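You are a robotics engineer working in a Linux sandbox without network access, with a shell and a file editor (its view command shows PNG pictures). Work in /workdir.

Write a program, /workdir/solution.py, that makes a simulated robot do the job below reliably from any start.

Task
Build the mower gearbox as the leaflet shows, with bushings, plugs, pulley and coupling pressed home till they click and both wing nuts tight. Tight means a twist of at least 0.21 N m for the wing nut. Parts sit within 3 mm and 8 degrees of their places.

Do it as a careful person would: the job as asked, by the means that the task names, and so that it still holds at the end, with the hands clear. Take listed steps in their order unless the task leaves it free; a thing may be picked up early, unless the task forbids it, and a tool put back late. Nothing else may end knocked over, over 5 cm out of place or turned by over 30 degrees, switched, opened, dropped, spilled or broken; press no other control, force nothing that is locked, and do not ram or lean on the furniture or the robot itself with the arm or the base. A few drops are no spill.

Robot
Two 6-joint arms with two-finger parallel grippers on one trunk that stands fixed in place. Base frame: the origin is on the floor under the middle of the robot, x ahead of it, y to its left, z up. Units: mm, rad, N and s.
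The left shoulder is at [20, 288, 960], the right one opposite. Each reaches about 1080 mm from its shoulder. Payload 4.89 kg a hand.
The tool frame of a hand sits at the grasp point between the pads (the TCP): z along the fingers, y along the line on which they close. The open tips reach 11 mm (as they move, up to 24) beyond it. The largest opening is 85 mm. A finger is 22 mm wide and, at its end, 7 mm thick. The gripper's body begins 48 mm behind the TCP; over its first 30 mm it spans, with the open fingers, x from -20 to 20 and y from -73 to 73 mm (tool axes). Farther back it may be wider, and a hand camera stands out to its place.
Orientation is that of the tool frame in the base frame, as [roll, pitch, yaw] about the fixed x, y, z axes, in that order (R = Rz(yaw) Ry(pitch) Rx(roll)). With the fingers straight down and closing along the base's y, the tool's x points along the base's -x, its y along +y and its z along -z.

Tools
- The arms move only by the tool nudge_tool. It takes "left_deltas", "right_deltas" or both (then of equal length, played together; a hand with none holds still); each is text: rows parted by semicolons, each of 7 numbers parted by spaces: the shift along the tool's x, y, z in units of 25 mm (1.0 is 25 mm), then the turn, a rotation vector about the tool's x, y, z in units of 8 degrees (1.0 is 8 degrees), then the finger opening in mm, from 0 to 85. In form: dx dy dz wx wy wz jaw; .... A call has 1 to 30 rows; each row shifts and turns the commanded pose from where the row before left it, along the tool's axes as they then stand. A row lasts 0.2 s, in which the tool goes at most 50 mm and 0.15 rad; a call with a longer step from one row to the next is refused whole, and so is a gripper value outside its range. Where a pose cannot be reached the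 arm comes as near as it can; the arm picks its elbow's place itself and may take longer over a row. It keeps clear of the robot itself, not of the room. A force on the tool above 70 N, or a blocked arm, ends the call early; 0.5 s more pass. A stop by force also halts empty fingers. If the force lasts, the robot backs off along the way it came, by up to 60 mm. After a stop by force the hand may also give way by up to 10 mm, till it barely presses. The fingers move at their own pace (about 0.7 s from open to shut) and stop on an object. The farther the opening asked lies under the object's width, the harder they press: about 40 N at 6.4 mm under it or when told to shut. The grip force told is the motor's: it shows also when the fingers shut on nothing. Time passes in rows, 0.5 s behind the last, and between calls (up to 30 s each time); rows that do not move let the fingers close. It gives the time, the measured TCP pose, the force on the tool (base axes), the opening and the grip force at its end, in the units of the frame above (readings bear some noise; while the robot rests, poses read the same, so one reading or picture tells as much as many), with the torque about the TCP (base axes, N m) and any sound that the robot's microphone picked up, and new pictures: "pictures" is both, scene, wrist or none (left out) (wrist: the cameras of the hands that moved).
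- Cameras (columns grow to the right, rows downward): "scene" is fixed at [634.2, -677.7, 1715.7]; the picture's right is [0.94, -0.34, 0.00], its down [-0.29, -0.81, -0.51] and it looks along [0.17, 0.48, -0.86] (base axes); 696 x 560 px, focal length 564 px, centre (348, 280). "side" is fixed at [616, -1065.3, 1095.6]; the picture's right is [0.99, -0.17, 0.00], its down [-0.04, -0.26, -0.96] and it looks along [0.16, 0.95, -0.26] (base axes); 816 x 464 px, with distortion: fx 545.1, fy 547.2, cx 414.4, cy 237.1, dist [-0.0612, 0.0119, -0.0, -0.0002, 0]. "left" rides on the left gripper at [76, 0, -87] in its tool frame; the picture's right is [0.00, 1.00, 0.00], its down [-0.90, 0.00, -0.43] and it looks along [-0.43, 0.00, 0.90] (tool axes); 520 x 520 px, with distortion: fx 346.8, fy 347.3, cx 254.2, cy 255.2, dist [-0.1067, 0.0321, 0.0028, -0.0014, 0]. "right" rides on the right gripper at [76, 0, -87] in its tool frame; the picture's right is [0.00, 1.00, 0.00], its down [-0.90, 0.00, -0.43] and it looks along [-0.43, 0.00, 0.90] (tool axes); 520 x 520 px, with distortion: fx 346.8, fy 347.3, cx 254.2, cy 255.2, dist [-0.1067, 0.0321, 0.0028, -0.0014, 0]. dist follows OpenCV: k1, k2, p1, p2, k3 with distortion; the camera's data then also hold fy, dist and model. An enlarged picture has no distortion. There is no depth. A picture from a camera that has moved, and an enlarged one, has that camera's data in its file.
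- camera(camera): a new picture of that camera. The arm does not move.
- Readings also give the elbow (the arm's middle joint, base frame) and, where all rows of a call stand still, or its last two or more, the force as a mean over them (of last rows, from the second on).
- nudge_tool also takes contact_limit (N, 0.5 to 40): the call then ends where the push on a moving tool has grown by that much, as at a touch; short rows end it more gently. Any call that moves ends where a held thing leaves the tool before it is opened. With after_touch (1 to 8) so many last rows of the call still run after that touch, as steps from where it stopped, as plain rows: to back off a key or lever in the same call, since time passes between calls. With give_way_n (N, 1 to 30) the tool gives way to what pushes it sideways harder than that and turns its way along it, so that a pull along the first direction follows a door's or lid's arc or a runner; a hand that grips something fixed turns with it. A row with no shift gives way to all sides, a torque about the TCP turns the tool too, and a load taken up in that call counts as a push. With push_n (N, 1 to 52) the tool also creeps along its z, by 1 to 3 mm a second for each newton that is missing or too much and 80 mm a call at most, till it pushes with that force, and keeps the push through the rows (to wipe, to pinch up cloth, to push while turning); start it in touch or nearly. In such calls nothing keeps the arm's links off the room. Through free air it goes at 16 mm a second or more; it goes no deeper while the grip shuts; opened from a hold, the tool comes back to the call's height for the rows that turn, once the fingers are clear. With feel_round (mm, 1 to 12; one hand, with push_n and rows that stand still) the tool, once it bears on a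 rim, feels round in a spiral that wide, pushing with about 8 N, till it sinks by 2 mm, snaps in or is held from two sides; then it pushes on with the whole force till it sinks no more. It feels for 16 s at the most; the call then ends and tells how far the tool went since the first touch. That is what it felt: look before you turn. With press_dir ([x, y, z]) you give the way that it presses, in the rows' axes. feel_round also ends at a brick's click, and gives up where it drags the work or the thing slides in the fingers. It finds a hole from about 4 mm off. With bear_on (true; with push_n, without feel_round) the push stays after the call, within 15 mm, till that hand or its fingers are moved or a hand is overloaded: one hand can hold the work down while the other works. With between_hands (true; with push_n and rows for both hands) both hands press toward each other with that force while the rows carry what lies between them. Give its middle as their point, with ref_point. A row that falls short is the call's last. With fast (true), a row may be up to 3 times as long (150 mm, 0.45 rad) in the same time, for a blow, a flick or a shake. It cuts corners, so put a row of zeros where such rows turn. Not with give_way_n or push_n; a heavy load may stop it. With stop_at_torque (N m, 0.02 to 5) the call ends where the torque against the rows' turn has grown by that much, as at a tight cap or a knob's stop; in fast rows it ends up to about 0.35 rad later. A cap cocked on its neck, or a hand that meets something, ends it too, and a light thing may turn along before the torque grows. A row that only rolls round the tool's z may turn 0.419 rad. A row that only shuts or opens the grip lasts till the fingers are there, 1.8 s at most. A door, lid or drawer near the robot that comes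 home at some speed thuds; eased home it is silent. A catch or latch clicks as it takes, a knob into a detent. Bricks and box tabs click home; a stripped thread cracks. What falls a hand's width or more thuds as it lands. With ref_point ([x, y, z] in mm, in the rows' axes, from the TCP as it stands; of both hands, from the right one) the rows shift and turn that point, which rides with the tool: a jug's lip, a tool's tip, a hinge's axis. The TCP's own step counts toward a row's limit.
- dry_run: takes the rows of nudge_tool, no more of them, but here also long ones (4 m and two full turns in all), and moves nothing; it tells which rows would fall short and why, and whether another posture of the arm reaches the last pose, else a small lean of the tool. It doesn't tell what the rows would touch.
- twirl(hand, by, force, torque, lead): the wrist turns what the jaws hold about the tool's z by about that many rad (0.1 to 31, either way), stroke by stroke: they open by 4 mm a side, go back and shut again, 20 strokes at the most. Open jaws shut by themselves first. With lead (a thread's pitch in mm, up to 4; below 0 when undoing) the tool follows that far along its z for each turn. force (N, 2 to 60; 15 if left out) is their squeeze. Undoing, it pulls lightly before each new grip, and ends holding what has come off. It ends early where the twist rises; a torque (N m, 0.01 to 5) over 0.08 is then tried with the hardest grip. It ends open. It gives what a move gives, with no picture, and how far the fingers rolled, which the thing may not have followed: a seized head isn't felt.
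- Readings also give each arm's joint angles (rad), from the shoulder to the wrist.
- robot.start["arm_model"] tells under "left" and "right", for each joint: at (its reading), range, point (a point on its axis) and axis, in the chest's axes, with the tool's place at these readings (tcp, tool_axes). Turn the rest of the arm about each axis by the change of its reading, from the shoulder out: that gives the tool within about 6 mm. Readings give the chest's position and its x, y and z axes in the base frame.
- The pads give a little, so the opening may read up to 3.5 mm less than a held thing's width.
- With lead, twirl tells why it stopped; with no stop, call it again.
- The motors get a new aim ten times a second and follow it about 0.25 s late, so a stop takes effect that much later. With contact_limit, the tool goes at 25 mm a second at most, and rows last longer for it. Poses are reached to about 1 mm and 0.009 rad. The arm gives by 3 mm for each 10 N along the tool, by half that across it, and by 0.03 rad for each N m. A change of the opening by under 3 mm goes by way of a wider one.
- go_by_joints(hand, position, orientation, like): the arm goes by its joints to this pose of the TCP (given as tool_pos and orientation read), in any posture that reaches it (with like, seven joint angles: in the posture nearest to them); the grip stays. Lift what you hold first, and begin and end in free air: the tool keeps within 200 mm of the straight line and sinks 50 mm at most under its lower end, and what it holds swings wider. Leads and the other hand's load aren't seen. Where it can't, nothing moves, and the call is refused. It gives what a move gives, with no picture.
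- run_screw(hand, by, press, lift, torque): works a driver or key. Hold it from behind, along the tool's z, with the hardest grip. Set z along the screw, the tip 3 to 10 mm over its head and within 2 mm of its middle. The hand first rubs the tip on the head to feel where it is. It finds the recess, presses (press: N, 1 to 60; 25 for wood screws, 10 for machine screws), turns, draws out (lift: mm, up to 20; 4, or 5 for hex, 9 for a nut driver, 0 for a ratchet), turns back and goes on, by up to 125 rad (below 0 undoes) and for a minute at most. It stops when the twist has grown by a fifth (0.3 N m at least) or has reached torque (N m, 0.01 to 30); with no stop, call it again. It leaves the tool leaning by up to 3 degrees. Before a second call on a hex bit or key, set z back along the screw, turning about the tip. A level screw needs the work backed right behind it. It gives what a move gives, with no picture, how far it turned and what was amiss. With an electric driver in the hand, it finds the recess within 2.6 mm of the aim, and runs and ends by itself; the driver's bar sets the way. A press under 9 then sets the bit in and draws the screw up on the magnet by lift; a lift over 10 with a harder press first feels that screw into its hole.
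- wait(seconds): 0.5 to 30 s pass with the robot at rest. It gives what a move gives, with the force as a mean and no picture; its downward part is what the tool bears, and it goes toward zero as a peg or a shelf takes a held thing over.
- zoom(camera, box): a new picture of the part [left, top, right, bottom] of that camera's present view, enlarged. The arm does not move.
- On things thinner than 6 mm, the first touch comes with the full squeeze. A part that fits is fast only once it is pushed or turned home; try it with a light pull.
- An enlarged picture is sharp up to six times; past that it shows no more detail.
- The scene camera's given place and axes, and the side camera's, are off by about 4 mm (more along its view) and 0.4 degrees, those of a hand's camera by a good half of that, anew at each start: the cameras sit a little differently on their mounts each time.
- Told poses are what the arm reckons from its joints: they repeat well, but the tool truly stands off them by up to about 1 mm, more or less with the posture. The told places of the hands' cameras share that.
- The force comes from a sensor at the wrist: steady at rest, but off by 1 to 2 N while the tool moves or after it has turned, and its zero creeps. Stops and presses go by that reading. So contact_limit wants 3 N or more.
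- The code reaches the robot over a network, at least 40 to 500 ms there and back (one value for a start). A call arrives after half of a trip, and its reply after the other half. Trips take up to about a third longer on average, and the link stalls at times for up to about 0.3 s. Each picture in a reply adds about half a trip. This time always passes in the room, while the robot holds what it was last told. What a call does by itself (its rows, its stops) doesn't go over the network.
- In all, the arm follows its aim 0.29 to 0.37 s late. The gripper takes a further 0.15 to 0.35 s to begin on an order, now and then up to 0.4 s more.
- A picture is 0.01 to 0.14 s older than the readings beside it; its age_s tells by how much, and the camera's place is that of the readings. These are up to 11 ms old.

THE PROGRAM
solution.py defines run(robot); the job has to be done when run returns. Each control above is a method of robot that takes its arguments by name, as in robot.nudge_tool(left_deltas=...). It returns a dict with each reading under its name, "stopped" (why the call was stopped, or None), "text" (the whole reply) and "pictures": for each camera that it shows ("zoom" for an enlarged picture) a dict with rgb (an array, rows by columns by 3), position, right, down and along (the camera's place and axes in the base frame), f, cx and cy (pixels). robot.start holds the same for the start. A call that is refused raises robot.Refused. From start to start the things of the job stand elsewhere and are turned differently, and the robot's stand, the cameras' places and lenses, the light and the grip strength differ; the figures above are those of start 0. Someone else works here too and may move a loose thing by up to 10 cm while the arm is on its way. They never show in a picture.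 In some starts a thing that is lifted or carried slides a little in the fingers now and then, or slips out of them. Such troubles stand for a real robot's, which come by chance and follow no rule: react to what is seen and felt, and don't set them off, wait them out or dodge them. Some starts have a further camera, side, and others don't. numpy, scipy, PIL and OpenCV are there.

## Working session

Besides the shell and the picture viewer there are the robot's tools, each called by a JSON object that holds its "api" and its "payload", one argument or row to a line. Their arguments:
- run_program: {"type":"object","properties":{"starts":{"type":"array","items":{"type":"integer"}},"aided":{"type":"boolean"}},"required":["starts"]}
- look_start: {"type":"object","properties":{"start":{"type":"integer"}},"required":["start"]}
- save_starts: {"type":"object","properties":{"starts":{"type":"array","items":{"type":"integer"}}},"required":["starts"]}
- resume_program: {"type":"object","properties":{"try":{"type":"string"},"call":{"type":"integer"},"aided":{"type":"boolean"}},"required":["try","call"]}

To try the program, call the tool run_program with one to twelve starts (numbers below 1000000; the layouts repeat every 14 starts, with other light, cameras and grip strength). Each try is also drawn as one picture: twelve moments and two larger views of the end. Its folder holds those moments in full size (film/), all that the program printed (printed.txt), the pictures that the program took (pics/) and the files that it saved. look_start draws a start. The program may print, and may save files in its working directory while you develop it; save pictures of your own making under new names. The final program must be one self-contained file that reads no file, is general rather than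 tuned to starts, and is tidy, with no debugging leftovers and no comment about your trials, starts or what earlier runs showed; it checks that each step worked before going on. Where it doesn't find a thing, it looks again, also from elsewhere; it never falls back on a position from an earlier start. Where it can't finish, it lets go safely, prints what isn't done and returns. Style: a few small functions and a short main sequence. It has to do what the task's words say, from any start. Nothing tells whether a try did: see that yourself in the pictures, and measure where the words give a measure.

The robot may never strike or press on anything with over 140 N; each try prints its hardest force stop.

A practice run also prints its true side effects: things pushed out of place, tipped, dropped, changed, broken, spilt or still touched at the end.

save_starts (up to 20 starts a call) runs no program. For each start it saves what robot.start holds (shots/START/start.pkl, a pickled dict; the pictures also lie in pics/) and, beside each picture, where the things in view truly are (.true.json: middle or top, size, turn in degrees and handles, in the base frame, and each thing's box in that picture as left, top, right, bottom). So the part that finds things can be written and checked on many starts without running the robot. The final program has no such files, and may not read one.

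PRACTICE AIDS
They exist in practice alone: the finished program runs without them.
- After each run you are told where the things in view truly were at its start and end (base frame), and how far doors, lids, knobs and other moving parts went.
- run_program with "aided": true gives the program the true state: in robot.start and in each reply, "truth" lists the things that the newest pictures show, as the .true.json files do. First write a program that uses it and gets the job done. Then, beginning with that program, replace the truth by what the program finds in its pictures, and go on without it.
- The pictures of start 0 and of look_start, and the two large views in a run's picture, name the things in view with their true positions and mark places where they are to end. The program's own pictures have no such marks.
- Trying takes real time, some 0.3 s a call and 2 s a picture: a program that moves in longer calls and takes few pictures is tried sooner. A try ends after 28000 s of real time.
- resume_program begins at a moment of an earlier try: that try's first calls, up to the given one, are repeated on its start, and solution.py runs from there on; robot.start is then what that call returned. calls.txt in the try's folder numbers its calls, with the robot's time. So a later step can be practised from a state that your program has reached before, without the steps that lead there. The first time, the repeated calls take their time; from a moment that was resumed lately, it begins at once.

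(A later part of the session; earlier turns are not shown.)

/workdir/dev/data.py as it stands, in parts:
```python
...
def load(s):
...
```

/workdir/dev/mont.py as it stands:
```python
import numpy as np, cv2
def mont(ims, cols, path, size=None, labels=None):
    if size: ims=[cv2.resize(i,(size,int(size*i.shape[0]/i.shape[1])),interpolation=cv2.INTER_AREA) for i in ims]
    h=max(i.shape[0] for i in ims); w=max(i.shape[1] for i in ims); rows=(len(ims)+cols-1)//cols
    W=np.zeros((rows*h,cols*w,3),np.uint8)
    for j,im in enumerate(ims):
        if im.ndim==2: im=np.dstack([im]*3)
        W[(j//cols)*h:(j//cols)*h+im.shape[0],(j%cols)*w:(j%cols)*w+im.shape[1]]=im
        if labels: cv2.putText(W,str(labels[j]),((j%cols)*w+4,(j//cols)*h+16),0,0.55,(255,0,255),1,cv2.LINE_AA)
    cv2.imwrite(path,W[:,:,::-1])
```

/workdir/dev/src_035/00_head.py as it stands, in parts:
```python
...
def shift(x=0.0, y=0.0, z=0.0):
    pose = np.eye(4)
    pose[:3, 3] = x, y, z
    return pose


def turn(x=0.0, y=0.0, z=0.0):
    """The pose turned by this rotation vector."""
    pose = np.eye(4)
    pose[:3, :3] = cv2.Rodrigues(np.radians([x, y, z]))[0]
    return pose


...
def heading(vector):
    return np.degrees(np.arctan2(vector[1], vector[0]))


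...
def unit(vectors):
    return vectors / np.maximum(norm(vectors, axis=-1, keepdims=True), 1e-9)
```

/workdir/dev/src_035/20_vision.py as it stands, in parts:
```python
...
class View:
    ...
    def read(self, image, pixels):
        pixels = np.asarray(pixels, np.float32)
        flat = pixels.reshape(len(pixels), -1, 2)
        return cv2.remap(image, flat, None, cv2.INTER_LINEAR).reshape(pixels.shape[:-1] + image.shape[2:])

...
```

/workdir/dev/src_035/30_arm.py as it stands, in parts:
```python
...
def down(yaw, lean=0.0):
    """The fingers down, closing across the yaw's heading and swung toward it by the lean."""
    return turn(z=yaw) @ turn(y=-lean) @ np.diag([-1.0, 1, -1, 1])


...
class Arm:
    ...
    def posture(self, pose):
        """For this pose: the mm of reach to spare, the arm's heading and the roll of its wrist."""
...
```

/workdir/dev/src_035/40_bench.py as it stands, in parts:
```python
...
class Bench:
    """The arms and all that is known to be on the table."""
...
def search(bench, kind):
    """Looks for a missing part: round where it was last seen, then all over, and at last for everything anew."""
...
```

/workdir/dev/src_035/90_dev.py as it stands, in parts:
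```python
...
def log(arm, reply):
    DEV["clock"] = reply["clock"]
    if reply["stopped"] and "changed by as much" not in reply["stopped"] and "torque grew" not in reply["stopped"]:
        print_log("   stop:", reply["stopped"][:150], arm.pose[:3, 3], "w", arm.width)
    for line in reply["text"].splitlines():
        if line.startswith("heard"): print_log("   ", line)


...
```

```bash
cd /workdir/runs; echo == 407; grep -B75 -m1 "does not go in" 035_start407/log.txt | head -50| cut -c1-170; echo == 409;  grep -B85 -m1 "does not go in" 035_start409/log.txt | head -58| cut -c1-170
```

```text
== 407
1670 checked gasket(926.3 208.5 753.8 y89 t0 s0.84) v180
1670 stock gasket(926.3 208.5 753.8 y89 t0 s0.84) 
1670 plan gasket(926.3 208.5 753.8 y89 t0 s0.84) left [88.6 15.0] [89.9 15.0] (9.68 6.50 16.09) seat 
1686 close gasket(926.4 208.6 754.2 y89 t0 s0.83) [0.1 0.1 0.3] v183
1686 plan gasket(926.3 208.5 753.8 y89 t0 s0.84) left [88.6 15.0] [89.9 15.0] (9.68 6.50 16.09) seat 
1692 picked 9.5 9.7 [-0.1 -0.4 -0.2] 
1698 held steady 0.76 [-0.2 -0.3 0.7] tilt 0.0 slid 0.76 [-0.2 -0.5 0.9] tilt 0.0 v184
1698 align frame 0.66 [-0.0 -0.3 0.0] move [-0.7 -1.5 -7.2] [0.0 -0.0 -0.5] v184
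1700 held steady 0.77 [-0.0 -0.1 0.1] tilt 0.4 slid 0.78 [-0.0 -0.2 0.2] tilt 0.2 v185
1700 align frame 0.61 [0.1 0.2 0.0] move [-0.6 0.6 -3.5] [0.0 0.4 0.0] v185
1703 held steady 0.78 [-0.0 -0.1 0.1] tilt 0.5 slid 0.78 [-0.0 -0.1 0.1] tilt 0.5 v186
1703 align frame 0.64 [0.2 0.2 0.0] move [0.2 -0.1 -2.9] [0.4 0.3 0.0] v186
1708 sunk 16.3 [-0.8 0.1 0.0] 
1711 inspect gasket(829.6 -49.7 780.4 y89 t0 s0.69) [-0.3 -0.0 0.4] v187
1711 STEP cover 
1711 plan cover(773.5 359.8 740.2 y88 t0 s0.67) left [87.9 5.0] [-90.1 5.0] (21.95 6.50 -1) seat 
1717 close cover(773.5 359.7 740.4 y88 t0 s0.64) [0.0 -0.1 0.2] v188
1717 plan cover(773.5 359.7 740.4 y88 t0 s0.64) left [87.9 5.0] [-90.1 5.0] (21.95 6.50 -1) seat 
1723 picked 21.9 22.0 [-0.3 -0.1 -0.4] 
1723 DROP cover 14 32 
1730 LOST cover(803.6 138.5 817.9 y-9 t0 s1.00) 
1732 search cover [803.6 138.3 841.9] 
1747 examined [803.6 138.3 740.0] cover(800.4 161.8 746.1 y3 t5 s0.61) (0.68 0.5422056 0.00) v189
1791 checked cover(800.4 161.8 747.6 y3 t5 s0.76) v192
1791 stock cover(800.4 161.8 747.6 y3 t5 s0.76) 
1791 plan cover(800.4 161.8 747.6 y3 t5 s0.76) left [3.1 5.0] [-90.1 1.5] (56.63 6.50 -1) seat 
1807 close cover(800.3 161.8 747.8 y3 t5 s0.71) [-0.0 -0.0 0.1] v195
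1807 plan cover(800.4 161.8 747.6 y3 t5 s0.76) left [3.1 5.0] [-90.1 1.5] (56.63 6.50 -1) seat 
1813 picked 21.9 56.6 [0.3 0.3 2.1] 
1818 held steady 0.11 [-0.6 1.6 -0.1] tilt 0.8 slid 0.11 [-0.8 1.8 -1.0] tilt 0.5 v196
1818 align frame 0.47 [0.1 0.5 0.0] move [0.6 0.6 -0.3] [-0.2 -0.1 0.0] v196
1820 held steady 0.11 [-0.4 1.3 0.1] tilt 0.0 slid 0.11 [-0.4 1.2 0.4] tilt 0.0 v197
1820 align frame 0.45 [0.1 0.4 0.0] move [-0.1 -0.2 -3.6] [-0.2 -0.1 0.0] v197
1822 held steady 0.10 [-0.4 -0.3 -0.1] tilt 0.5 slid 0.11 [0.1 1.5 3.0] tilt 0.5 v198
1822 align frame 0.40 [0.1 0.6 0.0] move [-0.4 0.1 -2.6] [0.1 0.5 0.0] v198
1827 sunk 28.4 [-0.3 -0.2 -2.2] 
1829 sunk 28.4 [-0.2 0.4 -1.7] 
1830 sunk 28.5 [0.2 0.3 -1.0] 
   stop: stopped in row 3 (left hand): it sank and bears again, or is held from two sides; the commanded pose is now the measured one [815.37 -50.01 867.92] w 21.9
    heard: pop
    heard: snap
1835 sunk 28.4 [-1.2 -0.2 -1.9] 
1836 held steady 0.10 [-0.5 1.7 -0.0] tilt 0.4 slid 0.10 [-0.5 1.6 0.0] tilt 0.4 v199
1836 align frame 0.41 [0.1 0.6 0.0] move [-1.8 0.7 -3.6] [-0.2 -0.4 -0.1] v199
1839 held steady 0.11 [-0.5 1.5 -0.0] tilt 0.5 slid 0.11 [-0.6 1.5 0.1] tilt 0.5 v200
1839 align frame 0.45 [0.1 0.5 0.0] move [0.9 -0.2 -3.5] [-0.2 -0.4 -0.1] v200
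1842 held steady 0.11 [-0.7 1.8 0.0] tilt 0.9 slid 0.11 [-0.6 1.6 -0.3] tilt 1.8 v201
1842 align frame 0.45 [0.0 0.6 0.0] move [-0.8 0.2 -2.6] [-0.2 0.9 -0.1] v201
1846 sunk 28.6 [-0.7 0.2 -1.8] 
1848 sunk 28.4 [0.2 -0.2 -2.3] 
== 409
   8 big base(829.3 -50.4 740.3 y-90 t0 s0.52) 
  13 big rack(920.8 -380.7 740.1 y-99 t0 s0.52) 
  19 big leaflet(1026.0 14.6 740.1 y2 t0 s0.34) 
  24 big leaflet(1034.3 15.1 740.0 y2 t0 s0.46) 
  57 mount right [2.1 0.2 5.7] [0.1 0.0 0.2] [-0.0 -0.0 -0.1] 6 
 143 big gasket(914.1 224.5 753.8 y-84 t0 s0.66) 
 147 big cover(764.9 274.1 739.8 y75 t0 s0.63) 
 191 mount left [-0.2 -0.1 -4.7] [0.2 -0.0 0.1] [-0.1 0.3 0.1] 8 
 236 survey base(829.9 -50.2 740.3 y-90 t0 s0.52) rack(920.8 -380.7 740.1 y-99 t0 s0.52) leaflet(1034.3 15.1 740.0 y2 t0 s0.46) stand(914.1 224.5 739.8 y-84 t0 s1.00) pin
 236 STEP bushing 
 236 plan bushing(943.8 62.2 740.0 y0 t0 s0.76) left [-15.0 10.0] [-15.0 10.0] (23.95 6.50 9) seat 
 245 close bushing(944.3 62.1 740.0 y2 t0 s0.77) [0.5 -0.2 0.0] v36
 245 plan bushing(944.3 62.1 740.0 y2 t0 s0.77) left [-15.0 10.0] [-15.0 10.0] (23.96 6.50 9) seat 
 252 picked 23.2 24.0 [-0.1 -0.4 0.6] 
 255 held steady 0.83 [-0.3 0.0 0.1] tilt 0.5 slid 0.83 [-0.4 0.1 0.2] tilt 0.5 v37
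 255 align frame 0.14 [-0.1 -0.1 -0.0] move [-0.3 0.3 -4.5] [-0.5 -0.2 -0.0] v37
 257 held steady 0.82 [-0.1 0.0 0.1] tilt 0.0 slid 0.82 [-0.2 0.0 0.2] tilt 0.0 v38
 257 align frame 0.10 [0.1 0.0 0.0] move [0.1 -0.3 -3.8] [-0.0 0.0 -0.0] v38
 260 held steady 0.81 [-0.0 0.0 0.1] tilt 0.0 slid 0.81 [-0.1 0.0 0.1] tilt 0.0 v39
 260 align frame 0.11 [-0.1 0.1 -0.0] move [-0.5 0.6 -2.0] [-0.0 -0.0 0.0] v39
 264 sunk 8.9 [0.2 0.2 -0.5] 
 267 inspect bushing(829.9 10.5 757.2 y1 t0 s0.84) [-0.0 -0.1 1.2] v40
    heard: snap
 274 pressed bushing 10 [0.1 -0.1 0.2] [-1.0 0.2 0.6] 1 
 277 inspect bushing(829.9 10.5 756.5 y1 t0 s0.83) [0.0 0.0 0.5] v41
 277 STEP bushing 
 277 plan bushing(698.3 -3.2 740.0 y-0 t0 s0.70) left [-15.0 -0.0] [-15.0 0.0] (23.95 6.50 9) seat 
 282 close bushing(698.7 -3.2 740.0 y0 t0 s0.81) [0.5 0.0 0.0] v42
 282 plan bushing(698.7 -3.2 740.0 y0 t0 s0.81) left [-15.0 -0.0] [-15.0 0.0] (23.95 6.50 9) seat 
 288 picked 23.5 24.0 [0.2 -0.3 0.6] 
   stop: stopped in row 11 (left hand): the held thing left the tool; the commanded pose is now the measured one [821.   -29.03 863.7 ] w 0.0
 291 LOST bushing(820.7 -28.7 828.1 y0 t1 s1.00) 
 293 search bushing [820.7 -28.8 838.6] 
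 323 examined [820.7 -28.8 740.0] bushing(754.7 59.8 747.3 y24 t81 s0.61) (0.60 0.61878514 0.00) v43
 355 checked bushing(754.7 59.5 749.0 y23 t81 s0.75) v46
 355 stock bushing(754.7 59.5 749.0 y23 t81 s0.75) 
 355 plan bushing(754.7 59.5 749.0 y23 t81 s0.75) left [-61.3 45.0] [90.0 -35.8] (23.95 4.00 9) seat 
 370 close bushing(754.6 59.8 748.8 y23 t81 s0.79) [-0.0 0.3 -0.1] v49
 370 plan bushing(754.6 59.8 748.8 y23 t81 s0.79) left [-61.4 40.0] [90.0 -40.6] (23.95 4.00 9) seat 
 378 picked 23.5 24.0 [-0.7 0.7 -0.0] 
 386 held steady 0.75 [0.0 0.1 -0.2] tilt 0.0 slid 0.77 [0.0 -0.0 -0.7] tilt 0.3 v50
 386 align frame 0.00 [0.0 0.0 0.0] move [-0.4 -0.7 -3.9] [-0.0 0.0 0.0] v50
 388 held steady 0.69 [0.0 -0.0 -0.1] tilt 0.0 slid 0.69 [0.0 0.5 -0.1] tilt 3.0 v51
 388 align frame 0.00 [0.0 0.0 0.0] move [0.3 -0.1 -3.2] [-0.0 0.0 0.0] v51
 390 held steady 0.84 [0.0 -0.0 -0.1] tilt 0.0 slid 0.83 [-0.0 0.0 -0.2] tilt 0.0 v52
 390 align frame 0.00 [0.0 0.0 0.0] move [-0.3 0.4 -2.7] [0.0 0.0 0.0] v52
 395 sunk 14.4 [0.1 -0.2 1.2] 
 396 sunk 14.4 [-0.1 -0.4 1.0] 
 398 sunk 14.4 [0.2 -0.5 1.3] 
   stop: stopped in row 3 (left hand): it sank and bears again, or is held from two sides; the commanded pose is now the measured one [829.95 -15.69 799.54] w 23.5
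 404 sunk 14.5 [0.1 -0.6 1.1] 
 406 SLID steady 0.42 [-0.0 0.2 -0.3] tilt 0.4 slid 0.52 [-0.0 1.0 -0.8] tilt 4.7 v53
 406 align frame 0.00 [-0.1 0.0 -0.0] move [0.0 -2.2 -2.2] [-4.7 -0.7 0.0] v53
 408 held steady 0.54 [-0.0 0.2 -0.4] tilt 1.5 slid 0.54 [-0.0 0.3 -0.4] tilt 1.8 v54
 408 align frame 0.01 [0.0 -0.0 0.0] move [-0.0 -0.8 -3.7] [-1.5 0.2 0.0] v54
 411 held steady 0.56 [-0.0 -0.0 -0.3] tilt 0.0 slid 0.56 [0.0 -0.4 -0.3] tilt 2.0 v55
 411 align frame 0.02 [-0.1 0.2 -0.0] move [-0.2 0.6 -1.7] [-0.0 -0.0 0.0] v55
 414 sunk 18.8 [-0.1 0.8 0.7] 
```

```bash
cd /workdir/dev; export OMP_NUM_THREADS=1 OPENBLAS_NUM_THREADS=1; cat src/[0-9]*.py > sol.py; python3 view.py 035_start409 37,39,50,52,53,55 3 520
```

```text
(no output)
```

View /workdir/pics/m.png

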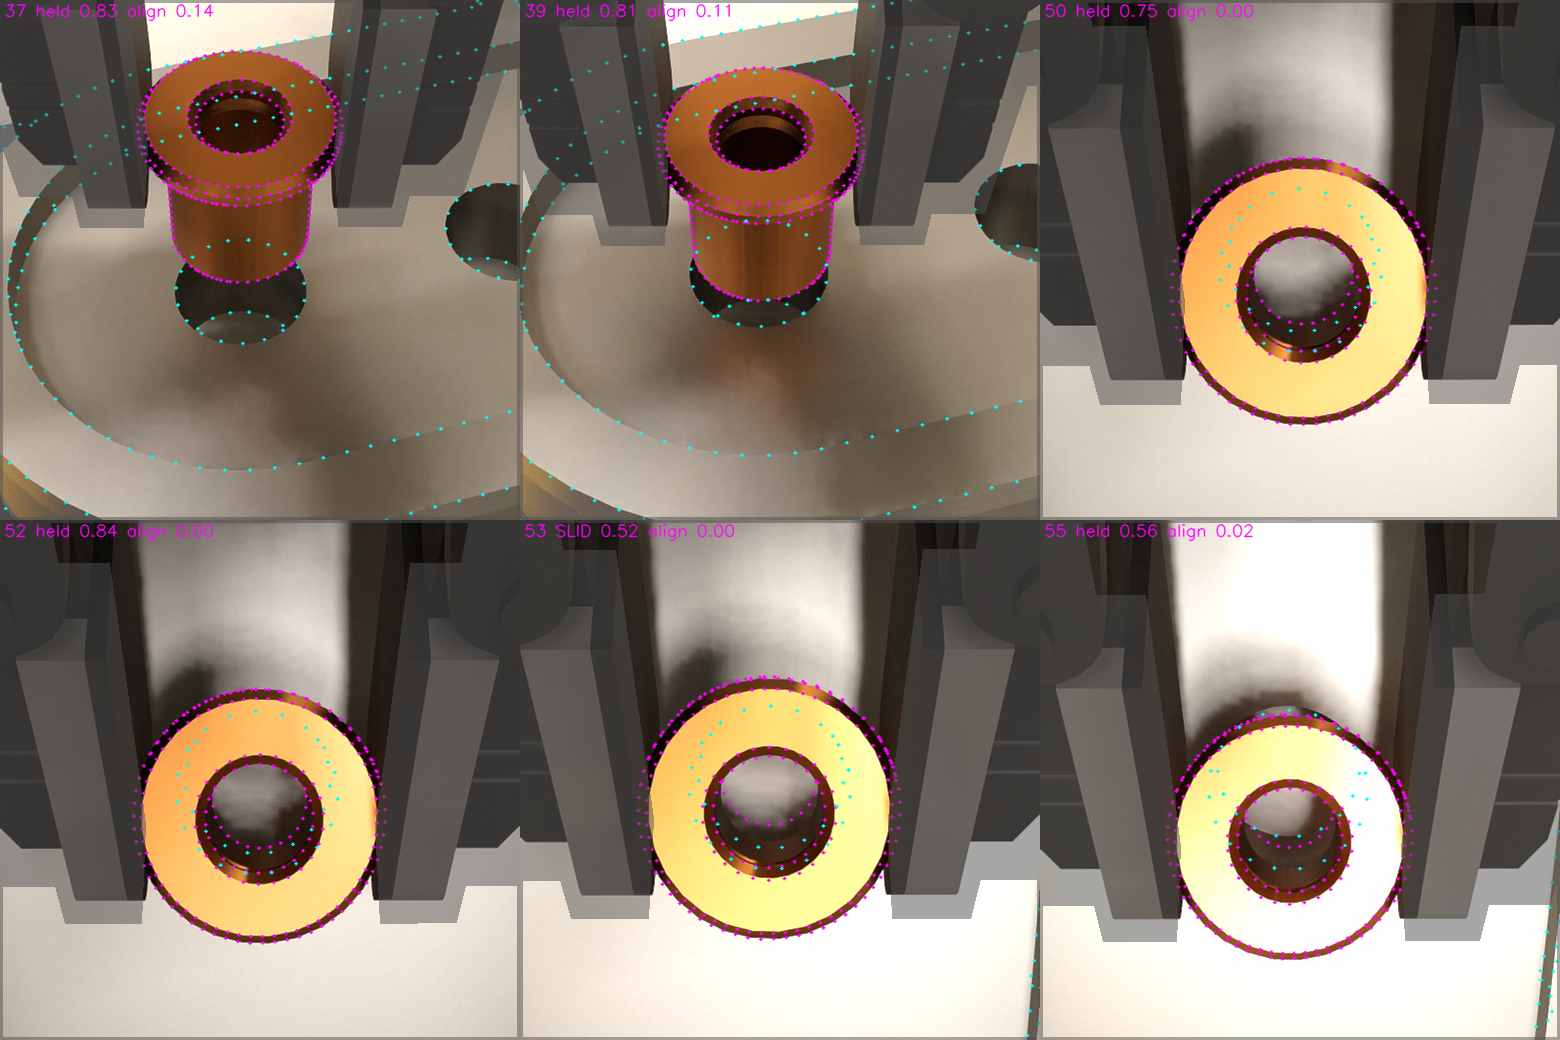

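```bash
cd /workdir/runs; python3 - <<'E'
import re,glob,collections,numpy as np
S=collections.defaultdict(list); C=collections.defaultdict(list); Hh=collections.defaultdict(list); Fr=collections.defaultdict(list); PK=collections.defaultdict(list)
for d in sorted(glob.glob('033_*')+glob.glob('035_*')):
    try: L=open(d+'/log.txt').read()
    except: L=open(d+'/printed.txt').read()
    kind=None
    for l in L.splitlines():
        m=re.search(r'STEP (\w+)',l)
        if m: kind=m[1]
        m=re.search(r'inspect (\w+)\(.* s([\d.]+)\)',l)
        if m: S[m[1]].append(float(m[2]))
        m=re.search(r'close (\w+)\(.* s([\d.]+)\)',l)
        if m: C[m[1]].append(float(m[2]))
        m=re.search(r'(held|SLID) steady ([\d.]+).* slid ([\d.]+)',l)
        if m: Hh[kind].append(max(float(m[2]),float(m[3])))
        m=re.search(r'picked ([\d.]+) ([\d.]+)',l)
        if m: PK[kind].append(round(float(m[1])-float(m[2]),1))
for name,D in (('inspect',S),('close',C),('held',Hh)):
    print(name)
    for k,v in D.items():
        v=np.array(v); print('  ',k,len(v),'med %.2f'%np.median(v),' '.join('%.2f'%x for x in sorted(v[v<0.58])[-26:]))
print('pick width diffs')
for k,v in PK.items(): print('  ',k,len(v),np.median(v),sorted(x for x in v if abs(x)>1.6))
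E
cd /workdir/dev; grep -l "stop_at_torque" *.py
```

```text
inspect
   bushing 160 med 0.82 
   pinion 45 med 0.69 0.05 0.05 0.09 0.10 0.10 0.14 0.33 0.42
   pin 79 med 0.81 0.07 0.09 0.10 0.39 0.43
   gear 83 med 0.66 0.06 0.07 0.08 0.09 0.09 0.09 0.10 0.11 0.11 0.39 0.43 0.44
   spacer 80 med 0.66 0.05 0.05 0.06 0.07 0.09 0.11 0.53 0.53 0.54 0.55 0.55 0.57
   output 36 med 0.66 
   gasket 22 med 0.69 0.21 0.27 0.27 0.29 0.32 0.51
   cover 41 med 0.60 0.04 0.07 0.08 0.12 0.13 0.15 0.17 0.17 0.18 0.48 0.50 0.53 0.53 0.55 0.55 0.56 0.56 0.57 0.57
   nut 78 med 0.71 0.03 0.04 0.05 0.05 0.06 0.06 0.06 0.07 0.08 0.09 0.10 0.13 0.55 0.56
   plug 62 med 0.82 0.02 0.03 0.03 0.44
   pulley 28 med 0.82 
   coupling 28 med 0.70 0.47 0.55
close
   bushing 95 med 0.78 0.09
   pinion 29 med 0.63 0.23 0.24 0.36 0.56
   pin 44 med 0.70 0.52
   gear 60 med 0.68 0.04 0.04 0.05 0.07 0.22 0.49 0.53
   spacer 45 med 0.73 0.56
   output 23 med 0.68 0.45 0.56
   gasket 22 med 0.81 
   cover 35 med 0.72 0.09
   nut 46 med 0.73 0.06 0.15
   plug 68 med 0.78 0.04 0.33 0.54 0.55 0.55 0.56 0.57 0.57
   pulley 17 med 0.85 0.01
   coupling 16 med 0.71 0.05
held
   bushing 255 med 0.82 0.52 0.53 0.54 0.54 0.55 0.55 0.55 0.56 0.57
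   pinion 58 med 0.63 0.26 0.38 0.38 0.47 0.51
   pin 114 med 0.70 0.47 0.50 0.54
   gear 116 med 0.64 
   spacer 111 med 0.74 0.52 0.53 0.55
   output 55 med 0.65 0.55 0.56 0.56 0.57
   gasket 57 med 0.72 0.32 0.35 0.43 0.52
   cover 175 med 0.74 0.09 0.09 0.09 0.09 0.09 0.09 0.10 0.10 0.10 0.11 0.11 0.11 0.11 0.11 0.11 0.11 0.21 0.23 0.23 0.25 0.28 0.28 0.31
   nut 103 med 0.70 0.03 0.03 0.03 0.05 0.06 0.07 0.33 0.41 0.43
   plug 180 med 0.59 0.50 0.50 0.50 0.51 0.51 0.51 0.51 0.52 0.52 0.53 0.53 0.54 0.54 0.54 0.54 0.54 0.54 0.55 0.55 0.56 0.57 0.57 0.57 0.57 0.57 0.57
   pulley 42 med 0.81 
   coupling 42 med 0.67 
pick width diffs
   bushing 93 -0.4 [-24.0, -24.0, -24.0]
   pinion 27 -0.1 []
   pin 44 0.0 []
   gear 55 -0.3 [-53.9, 8.0, 8.0, 8.0, 8.0]
   spacer 43 -0.2 []
   output 22 -0.1 []
   gasket 22 -0.45 []
   cover 33 0.1 [-34.7, 3.7, 3.8, 3.8, 5.1]
   nut 42 0.0 [-31.7, -23.6, -23.2]
   plug 65 -0.3 [-15.7, -15.7, -15.7, -15.7, -15.7, -15.7, -15.7, -15.5, -15.5, -15.5, -15.5, -15.5, -15.5, -15.5, -15.5, -5.7, -5.6, -5.6, -5.6, -5.6, -5.6, -5.2, -5.1, -2.4, 12.4, 13.2, 13.2, 13.2, 13.2, 13.3, 13.4]
   pulley 16 0.0 []
   coupling 15 -0.3 []
mock.py
sol.py
```

```bash
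cd /workdir/runs; grep -A42 -m1 "STEP nut" 035_start400/log.txt | cut -c1-150 | grep -v "align frame"; cd /workdir/dev; python3 view.py 035_start400 150,151,163,164 4 400
```

```text
1089 STEP nut 
1089 plan nut(749.6 -316.7 740.0 y-89 t0 s0.61) right [-88.8 -0.0] [-90.0 0.0] (13.97 6.50 4.50) seat 
1102 close nut(750.2 -316.6 740.0 y-88 t0 s0.77) [0.6 0.1 -0.0] v153
1102 plan nut(750.2 -316.6 740.0 y-88 t0 s0.77) right [-88.5 -0.0] [-90.0 -0.0] (13.97 6.50 4.50) seat 
1108 picked 14.0 14.0 [0.2 -0.3 -0.1] 
1108 DROP nut 12 18 
1115 LOST nut(790.9 -50.4 844.6 y-91 t1 s1.00) 
1118 inspect nut(789.4 -50.7 814.0 y-55 t0 s0.04) [0.0 -0.0 -1.5] v154
1125 inspect nut(789.4 -50.7 812.9 y-52 t0 s0.03) [-0.0 0.0 -2.6] v155
1131 inspect nut(789.4 -50.7 817.3 y-78 t0 s0.05) [0.0 -0.0 1.8] v156
1131 again the nut is not on its seat 
1135 search nut [789.4 -50.7 824.9] 
1149 examined [789.4 -50.7 740.0] nut(686.3 -86.0 745.8 y123 t91 s0.60) (0.57 0.63793665 0.00) v157
1193 checked nut(686.3 -85.7 747.0 y122 t88 s0.72) v160
1193 stock nut(686.3 -85.7 747.0 y122 t88 s0.72) 
1193 plan nut(686.3 -85.7 747.0 y122 t88 s0.72) right [-147.3 -40.0] [-60.0 48.2] (31.73 6.50 4.50) seat 
1202 close nut(685.3 -86.0 746.8 y123 t88 s0.67) [-1.0 -0.4 -0.1] v163
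1202 plan nut(686.3 -85.7 747.0 y122 t88 s0.72) right [-147.3 -40.0] [-60.0 48.2] (31.73 6.50 4.50) seat 
1208 picked 8.5 31.7 [-0.3 -0.4 0.4] 
1214 held steady 0.03 [-1.1 -0.5 -0.0] tilt 0.0 slid 0.03 [-1.2 -0.7 -0.3] tilt 0.0 v164
1216 held steady 0.03 [-1.0 -0.5 -0.0] tilt 0.0 slid 0.03 [-1.0 -0.6 -0.1] tilt 0.0 v165
1218 held steady 0.03 [-0.0 0.0 0.0] tilt 0.0 slid 0.02 [0.1 0.0 -0.3] tilt 0.0 v166
1222 sunk 19.1 [0.4 0.3 0.0] 
1223 sunk 18.9 [0.9 -0.1 1.4] 
1224 sunk 18.1 [1.6 0.8 0.8] 
   stop: stopped in row 3 (right hand): it sank and bears again, or is held from two sides; the commanded pose is now the measured one [784.29 -34.19 
1229 sunk 9.4 [1.2 0.5 0.6] 
1233 inspect nut(789.4 -50.7 814.2 y117 t0 s0.09) [-0.0 -0.0 -1.3] v167
1238 inspect nut(789.4 -50.7 815.0 y-146 t0 s0.10) [0.0 0.0 -0.5] v168
1243 inspect nut(789.3 -50.7 813.2 y-145 t0 s0.13) [-0.1 0.0 -2.3] v169
1243 again the nut is not on its seat 
1245 search nut [789.4 -50.7 824.9] 
1259 examined [789.4 -50.7 740.0] nut(802.4 -48.1 821.0 y28 t18 s0.62) (0.62 0.62315226 0.00) v170
1303 checked nut(802.0 -47.9 821.6 y28 t18 s0.69) v173
1303 stock nut(802.0 -47.9 821.6 y28 t18 s0.69) 
1303 plan nut(802.0 -47.9 821.6 y28 t18 s0.69) right [27.8 25.0] [30.0 41.5] (14.24 4.00 4.50) seat 
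1324 close nut(801.8 -48.0 821.5 y28 t17 s0.65) [-0.3 -0.1 -0.1] v176
1324 plan nut(802.0 -47.9 821.6 y28 t18 s0.69) right [27.8 25.0] [30.0 41.5] (14.24 4.00 4.50) seat 
1331 picked 14.0 14.2 [0.6 -0.7 -0.9] 
1334 held steady 0.32 [-0.6 -0.0 -0.1] tilt 1.2 slid 0.33 [-0.2 0.2 0.0] tilt 4.2 v177
```

View /workdir/pics/m.png

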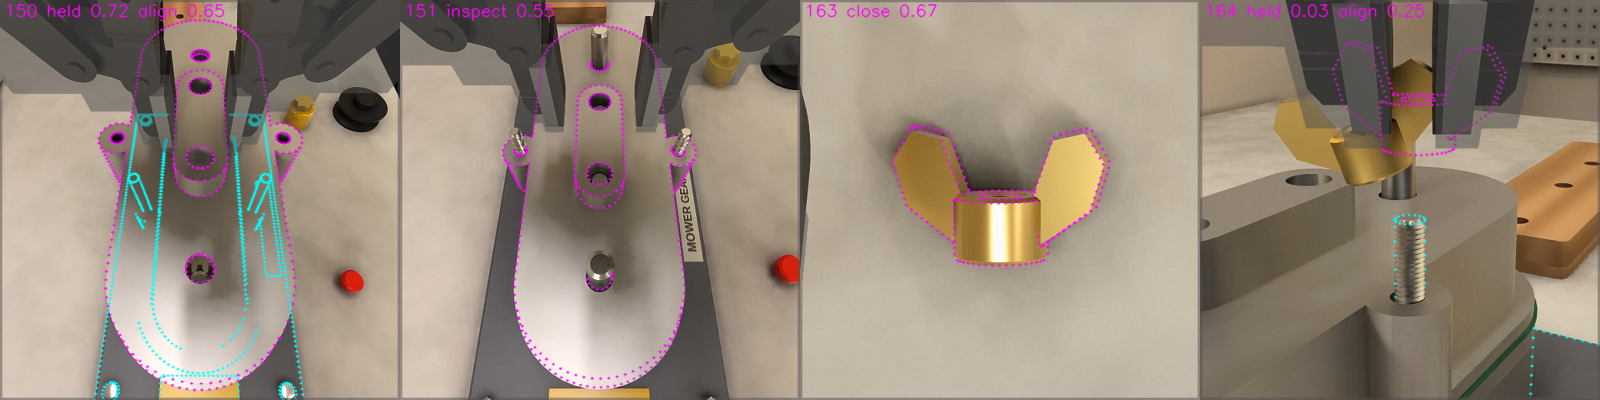

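```bash
cd /workdir/runs; cat 033_*/printed.txt 035_*/log.txt | grep -E "plan (nut|cover).* t[0-3] s" | awk '{print $2,$3}' | cut -c1-10 | sort | uniq -c | head -3
cat 033_*/printed.txt 035_*/log.txt | grep -E "plan (nut|cover).* t[0-3] s" | grep -vE "\((13|14|21|22)\.[0-9]+ " | cut -c1-170 | head
echo; for s in 401 403 408; do grep -B1 "blocked" 035_start$s/log.txt | cut -c1-230 | head -4; done
echo; cat 035_*/log.txt | grep -E "plan " | grep -E "(55|60|65)\.0\]" | awk '!s[$3 $9 $10]++' | cut -c1-170 | head -30; cd /workdir/dev; cat t9.py t21.py
```

```text
     57 plan cover
     24 plan nut(6
     30 plan nut(7
 818 plan nut(746.2 -119.7 740.0 y-86 t0 s0.62) left [-176.2 -0.0] [-165.0 0.0] (31.68 4.00 4.50) seat 
 823 plan nut(748.0 -119.7 740.0 y-86 t0 s0.63) left [3.9 20.0] [0.0 20.0] (31.68 6.50 4.50) seat 
 823 plan nut(748.0 -119.7 740.0 y-86 t0 s0.63) left [3.9 20.0] [0.0 20.0] (31.68 6.50 4.50) seat 
 832 plan nut(746.6 -120.2 739.9 y-86 t0 s0.64) left [4.0 -0.0] [0.0 0.0] (31.68 4.00 4.50) seat 
 832 plan nut(746.6 -120.2 739.9 y-86 t0 s0.64) left [4.0 -0.0] [0.0 0.0] (31.68 4.00 4.50) seat 
 836 plan nut(747.4 -119.7 739.9 y-86 t0 s0.68) left [3.8 -5.0] [0.0 -5.0] (31.68 4.00 4.50) seat 
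 917 plan nut(747.3 -121.0 740.1 y94 t1 s0.75) right [3.9 -5.0] [0.0 -5.5] (31.68 4.00 4.50) seat 
 932 plan nut(747.3 -121.0 740.1 y94 t1 s0.75) right [3.9 -5.0] [0.0 -5.5] (31.68 4.00 4.50) seat 

2299 plan plug(695.3 -91.4 754.9 y1 t180 s0.82) left [-240.0 -65.0] [-150.0 25.3] (15.47 6.50 0.52) [685.9 39.8 740.0] 
   stop: stopped in row 8 (left hand): the arm was blocked (forearm on something outside); the commanded pose is now the measured one [679.99 -74.7  795.06] w 28.8
1226 plan gear(799.6 -261.9 761.1 y167 t180 s0.77) left [-180.0 -65.0] [-150.0 54.9] (54.60 4.00 9.01) [684.5 80.2 740.0] 
   stop: stopped in row 10 (left hand): the arm was blocked (forearm on something outside); the commanded pose is now the measured one [ 787.01 -264.57  788.31] w 62.6
--
1336 plan gear(799.6 -261.9 761.5 y167 t180 s0.76) left [-180.0 -65.0] [-150.0 54.8] (54.60 4.00 8.75) [684.5 80.2 740.0] 
2401 plan plug(1001.4 -33.4 754.7 y180 t179 s0.78) left [-225.0 -65.0] [-150.0 23.9] (15.67 6.50 0.12) [734.7 -60.9 740.0] 
   stop: stopped in row 9 (left hand): the arm was blocked (forearm on something outside); the commanded pose is now the measured one [992.46 -18.99 804.05] w 28.1
--
2513 plan plug(1001.3 -33.2 754.7 y-169 t179 s0.78) left [-225.0 -65.0] [-150.0 23.8] (15.68 6.50 0.07) [734.7 -60.9 740.0] 

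1993 plan plug(697.7 -76.3 755.2 y144 t179 s0.74) left [90.0 -65.0] [-150.0 25.2] (15.46 6.50 0.48) [685.9 39.8 740.0] 
2020 plan plug(698.0 -75.1 755.2 y143 t179 s0.81) left [90.0 -65.0] [-150.0 25.2] (15.47 6.50 0.49) [685.9 39.8 740.0] 
2087 plan plug(698.3 -82.0 755.2 y-154 t180 s0.72) left [90.0 -65.0] [-150.0 25.1] (15.68 6.50 0.44) [685.9 39.8 740.0] 
2182 plan plug(696.1 -87.4 754.8 y133 t180 s0.70) left [90.0 -65.0] [-150.0 25.3] (15.68 6.50 0.51) [685.9 39.8 740.0] 
2208 plan plug(696.3 -86.2 754.8 y132 t180 s0.83) left [90.0 -65.0] [-150.0 25.3] (15.69 6.50 0.51) [685.9 39.8 740.0] 
2272 plan plug(695.9 -92.2 754.9 y1 t180 s0.56) left [-240.0 -65.0] [-150.0 25.3] (15.46 6.50 0.51) [685.9 39.8 740.0] 
2299 plan plug(695.3 -91.4 754.9 y1 t180 s0.82) left [-240.0 -65.0] [-150.0 25.3] (15.47 6.50 0.52) [685.9 39.8 740.0] 
1187 plan gear(799.6 -261.9 761.1 y167 t180 s0.77) left [-180.0 -65.0] [-150.0 54.9] (54.60 4.00 9.01) [684.5 80.2 740.0] 
1519 plan gear(799.5 -261.8 761.4 y167 t180 s0.77) left [-180.0 -65.0] [-150.0 54.8] (54.60 4.00 8.85) [684.5 80.2 740.0] 
1312 plan nut(671.0 -116.0 759.1 y-168 t179 s0.76) left [-168.4 -55.0] [-150.0 35.8] (14.07 4.00 -1) [683.9 -9.3 740.0] 
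1318 plan gear(732.1 -151.1 768.0 y14 t90 s0.73) left [-255.8 -30.0] [-105.0 60.0] (54.04 4.00 2.53) seat 
2415 plan plug(711.7 56.9 755.2 y172 t179 s0.74) left [-105.0 -60.0] [-150.0 29.4] (15.47 6.50 1.64) [684.8 80.4 740.0] 
2432 plan plug(711.6 56.1 755.2 y177 t179 s0.81) left [-105.0 -60.0] [-150.0 29.3] (15.46 6.50 1.63) [684.8 80.4 740.0] 
2493 plan plug(714.5 63.6 755.1 y-171 t180 s0.77) left [-105.0 -60.0] [-150.0 30.0] (15.69 6.50 1.82) [684.8 80.4 740.0] 
2508 plan plug(714.2 62.6 755.1 y-168 t180 s0.83) left [-105.0 -60.0] [-150.0 30.0] (15.47 6.50 1.83) [684.8 80.4 740.0] 
2569 plan plug(717.0 70.6 755.1 y145 t179 s0.76) left [-105.0 -60.0] [-150.0 29.2] (15.68 6.50 1.59) [684.8 80.4 740.0] 
2587 plan plug(716.8 69.8 755.1 y147 t179 s0.81) left [-105.0 -60.0] [-150.0 29.2] (15.68 6.50 1.59) [684.8 80.4 740.0] 
2686 plan plug(720.1 100.7 755.5 y-147 t180 s0.76) left [-105.0 -65.0] [-150.0 24.7] (15.69 6.50 0.32) [684.8 40.4 740.0] 
2701 plan plug(719.9 99.6 755.5 y-143 t180 s0.80) left [-105.0 -65.0] [-150.0 24.7] (15.70 6.50 0.32) [684.8 40.4 740.0] 
2761 plan plug(727.2 108.6 755.2 y174 t180 s0.79) left [-105.0 -65.0] [-150.0 25.1] (15.68 6.50 0.44) [684.8 40.4 740.0] 
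2778 plan plug(726.8 107.7 755.2 y178 t180 s0.82) left [-105.0 -65.0] [-150.0 25.1] (15.47 6.50 0.45) [684.8 40.4 740.0] 
2838 plan plug(752.2 145.4 755.2 y180 t180 s0.78) left [-120.0 -65.0] [-150.0 25.1] (15.69 6.50 0.45) [684.8 40.4 740.0] 
2854 plan plug(751.7 144.5 755.2 y-177 t180 s0.79) left [-120.0 -65.0] [-150.0 25.1] (15.69 6.50 0.44) [684.8 40.4 740.0] 
2915 plan plug(761.1 160.9 755.6 y-179 t179 s0.76) left [-120.0 -65.0] [-150.0 24.2] (15.69 6.50 0.20) [684.8 40.4 740.0] 
2939 plan plug(760.8 159.8 755.6 y-176 t179 s0.78) left [-120.0 -65.0] [-150.0 24.2] (15.69 6.50 0.19) [684.8 40.4 740.0] 
2968 plan plug(689.9 43.7 748.3 y121 t91 s1.00) left [-150.1 -55.0] [30.0 36.3] (15.97 6.50 2.34) seat 
2975 plan plug(688.3 43.1 748.2 y119 t90 s0.69) left [-151.1 -55.0] [30.0 35.3] (15.96 6.50 2.16) seat 
 722 plan gear(817.8 -311.7 761.0 y80 t180 s0.74) right [-75.0 -65.0] [-210.0 55.0] (54.63 6.50 13.30) [734.7 -300.9 740.0] 
 828 plan gear(682.2 -262.7 761.0 y74 t180 s0.74) right [-75.0 -65.0] [-210.0 55.0] (54.62 6.50 13.43) [734.7 -300.9 740.0] 
 921 plan gear(685.3 -280.1 761.0 y146 t180 s0.75) right [-75.0 -65.0] [-210.0 54.9] (54.66 6.50 13.13) [734.7 -300.9 740.0] 
# planner on toppled parts: t9.py KIND...
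from data import *
import sol,time,sys
sol.say=lambda *a,**k:None
BIG=pickle.load(open('BIG.pkl','rb')); st=pickle.load(open('../shots/0/start.pkl','rb')); B=BIG[99]
class R: start=st
for kind in sys.argv[1:]:
  step=[s for s in STEPS if s.kind==kind][-1]; how=HANDLING[kind]
  for stance in SHAPES[kind].stances[1:]:
    out=[]; t0=time.process_time()
    for pos,yaw in (((720,-330),0),((720,-330),90),((720,-330),180),((1000,-520),0),((1000,-520),90),((1000,-520),180)):
        b=Bench(R); b.fixtures=dict(base=Thing('base',B['base']),rack=Thing('rack',B['rack']),leaflet=Thing('leaflet',B['leaflet']))
        b.built={s:Thing(s.kind,seat_in(b.fixtures['base'],s)) for s in STEPS[:STEPS.index(step)]}
        th=Thing(kind,shift(*pos,TABLE)@turn(z=yaw)@stance); b.loose=[th]
        T=Target(seat_in(b.fixtures['base'],step)[:3,3],0,None,how.low,how.high); txt=''
        for hop in range(4):
            try: p=plan_for(b,th,T)
            except Trouble: txt+='FAIL'; break
            txt+='%.0f>%.0f%s w%.0f'%(yaw_and_lean(p.grip)[1],yaw_and_lean(p.goal)[1],'!'*int(p.spare<5),p.width)
            if p.target is T: txt+=' d%.0f'%p.drop; break
            th=Thing(kind,p.goal@inv(p.grip)@p.part.pose); b.loose=[th]; txt+=' t%.0f/'%tilt(th.pose)
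        out.append(txt)
    print(kind,'t%.0f'%tilt(stance),'%.0fs'%(time.process_time()-t0),' | '.join(out),flush=True)
# planner on the labelled fallen cases
from t13 import *
import sol
sol.say=lambda *a,**k:None
st=pickle.load(open('../shots/0/start.pkl','rb'))
class R: start=st
from multiprocessing import Pool
def work(i):
    if L[i] is None: return
    c=C[i]; v=getview(c['r'],c['a']); th=Thing(c["kind"],L[i]); th=th.moved(UP*max(0,TABLE-th.points()[:,2].min())); kind=th.kind
    step=[s for s in STEPS if s.kind==kind][-1]; how=HANDLING[kind]
    b=Bench(R); b.fixtures={t.kind:t for t in v.fixed}; b.loose=v.loose+[th]; t0=time.process_time()
    seat=seat_in(b.fixtures['base'],step); facings = heading(seat[:3, 0]) + np.array([0, 180]) if kind in ("gasket", "cover") else None
    T=Target(seat[:3,3],0,facings,how.low,how.high); txt=''; t=tilt(th.pose); m=th.middle
    for hop in range(4):
        try: p=plan_for(b,th,T)
        except Trouble: txt+='FAIL'; break
        txt+='%.0f>%.0f%s w%.0f'%(yaw_and_lean(p.grip)[1],yaw_and_lean(p.goal)[1],'!'*int(p.spare<5),p.width)
        if p.target is T: txt+=' d%.0f'%p.drop; break
        b.loose.remove(th); th=Thing(kind,p.goal@inv(p.grip)@p.part.pose); b.loose.append(th); txt+=' t%.0f/'%tilt(th.pose)
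    print(i,kind,'t%.0f'%t,np.round(m),txt,'%.0fs'%(time.process_time()-t0),flush=True)
if __name__=='__main__':
    Pool(2).map(work,[i for i,c in enumerate(C) if len(sys.argv)==1 or c['kind'] in sys.argv[1:] or str(i) in sys.argv[1:]],1)
```

```bash
cd /workdir/dev; export OMP_NUM_THREADS=1 OPENBLAS_NUM_THREADS=1; python3 - <<'E'
from data import *
st=pickle.load(open('../shots/0/start.pkl','rb'))
class R: start=st
b=Bench(R)
def fe(arm,pose):
    wrist = pose[:3, 3] - 242 * pose[:3, 2] - arm.shoulder
    way = heading(wrist) - arm.sign * np.degrees(np.arcsin(133.3 / max(norm(wrist[:2]), 134)))
    across = turn(z=way)[:3, 1]
    link = unit(np.cross(across, pose[:3, 2]))
    return np.round(arm.shoulder+wrist + 99.9 * link - arm.sign * 133.3 * across), arm.posture(pose)
for p,y,l in (((680,-74.7,795),-240,-65),((787,-264.6,788.3),-180,-65),((992.5,-19,804),-225,-65),((690,-76,757),90,-65),((705,57,757),-105,-60),((671,-116,760),-168,-55)):
    print(fe(b.arms[1],shift(*p)@down(y,l)))
E
```

```text
(array([561., 258., 813.]), (np.float64(270.6652590608702), np.float64(-17.88519700182222), np.float64(159.0899790780917)))
(array([ 622., -131.,  807.]), (np.float64(15.07684362791099), np.float64(-44.44270841908925), np.float64(-157.4871692658394)))
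(array([814., 276., 819.]), (np.float64(36.44331162423475), np.float64(-10.79377517407332), np.float64(163.9717953783979)))
(array([631., 293., 817.]), (np.float64(215.31170054440508), np.float64(-12.538901299931332), np.float64(117.75603838245955)))
(array([654.,  13., 928.]), (np.float64(96.09776470043005), np.float64(-34.36387934549677), np.float64(-54.896835595241846)))
(array([512.,  -7., 836.]), (np.float64(182.7340048595022), np.float64(-43.35969194393853), np.float64(-140.30067030169178)))
```

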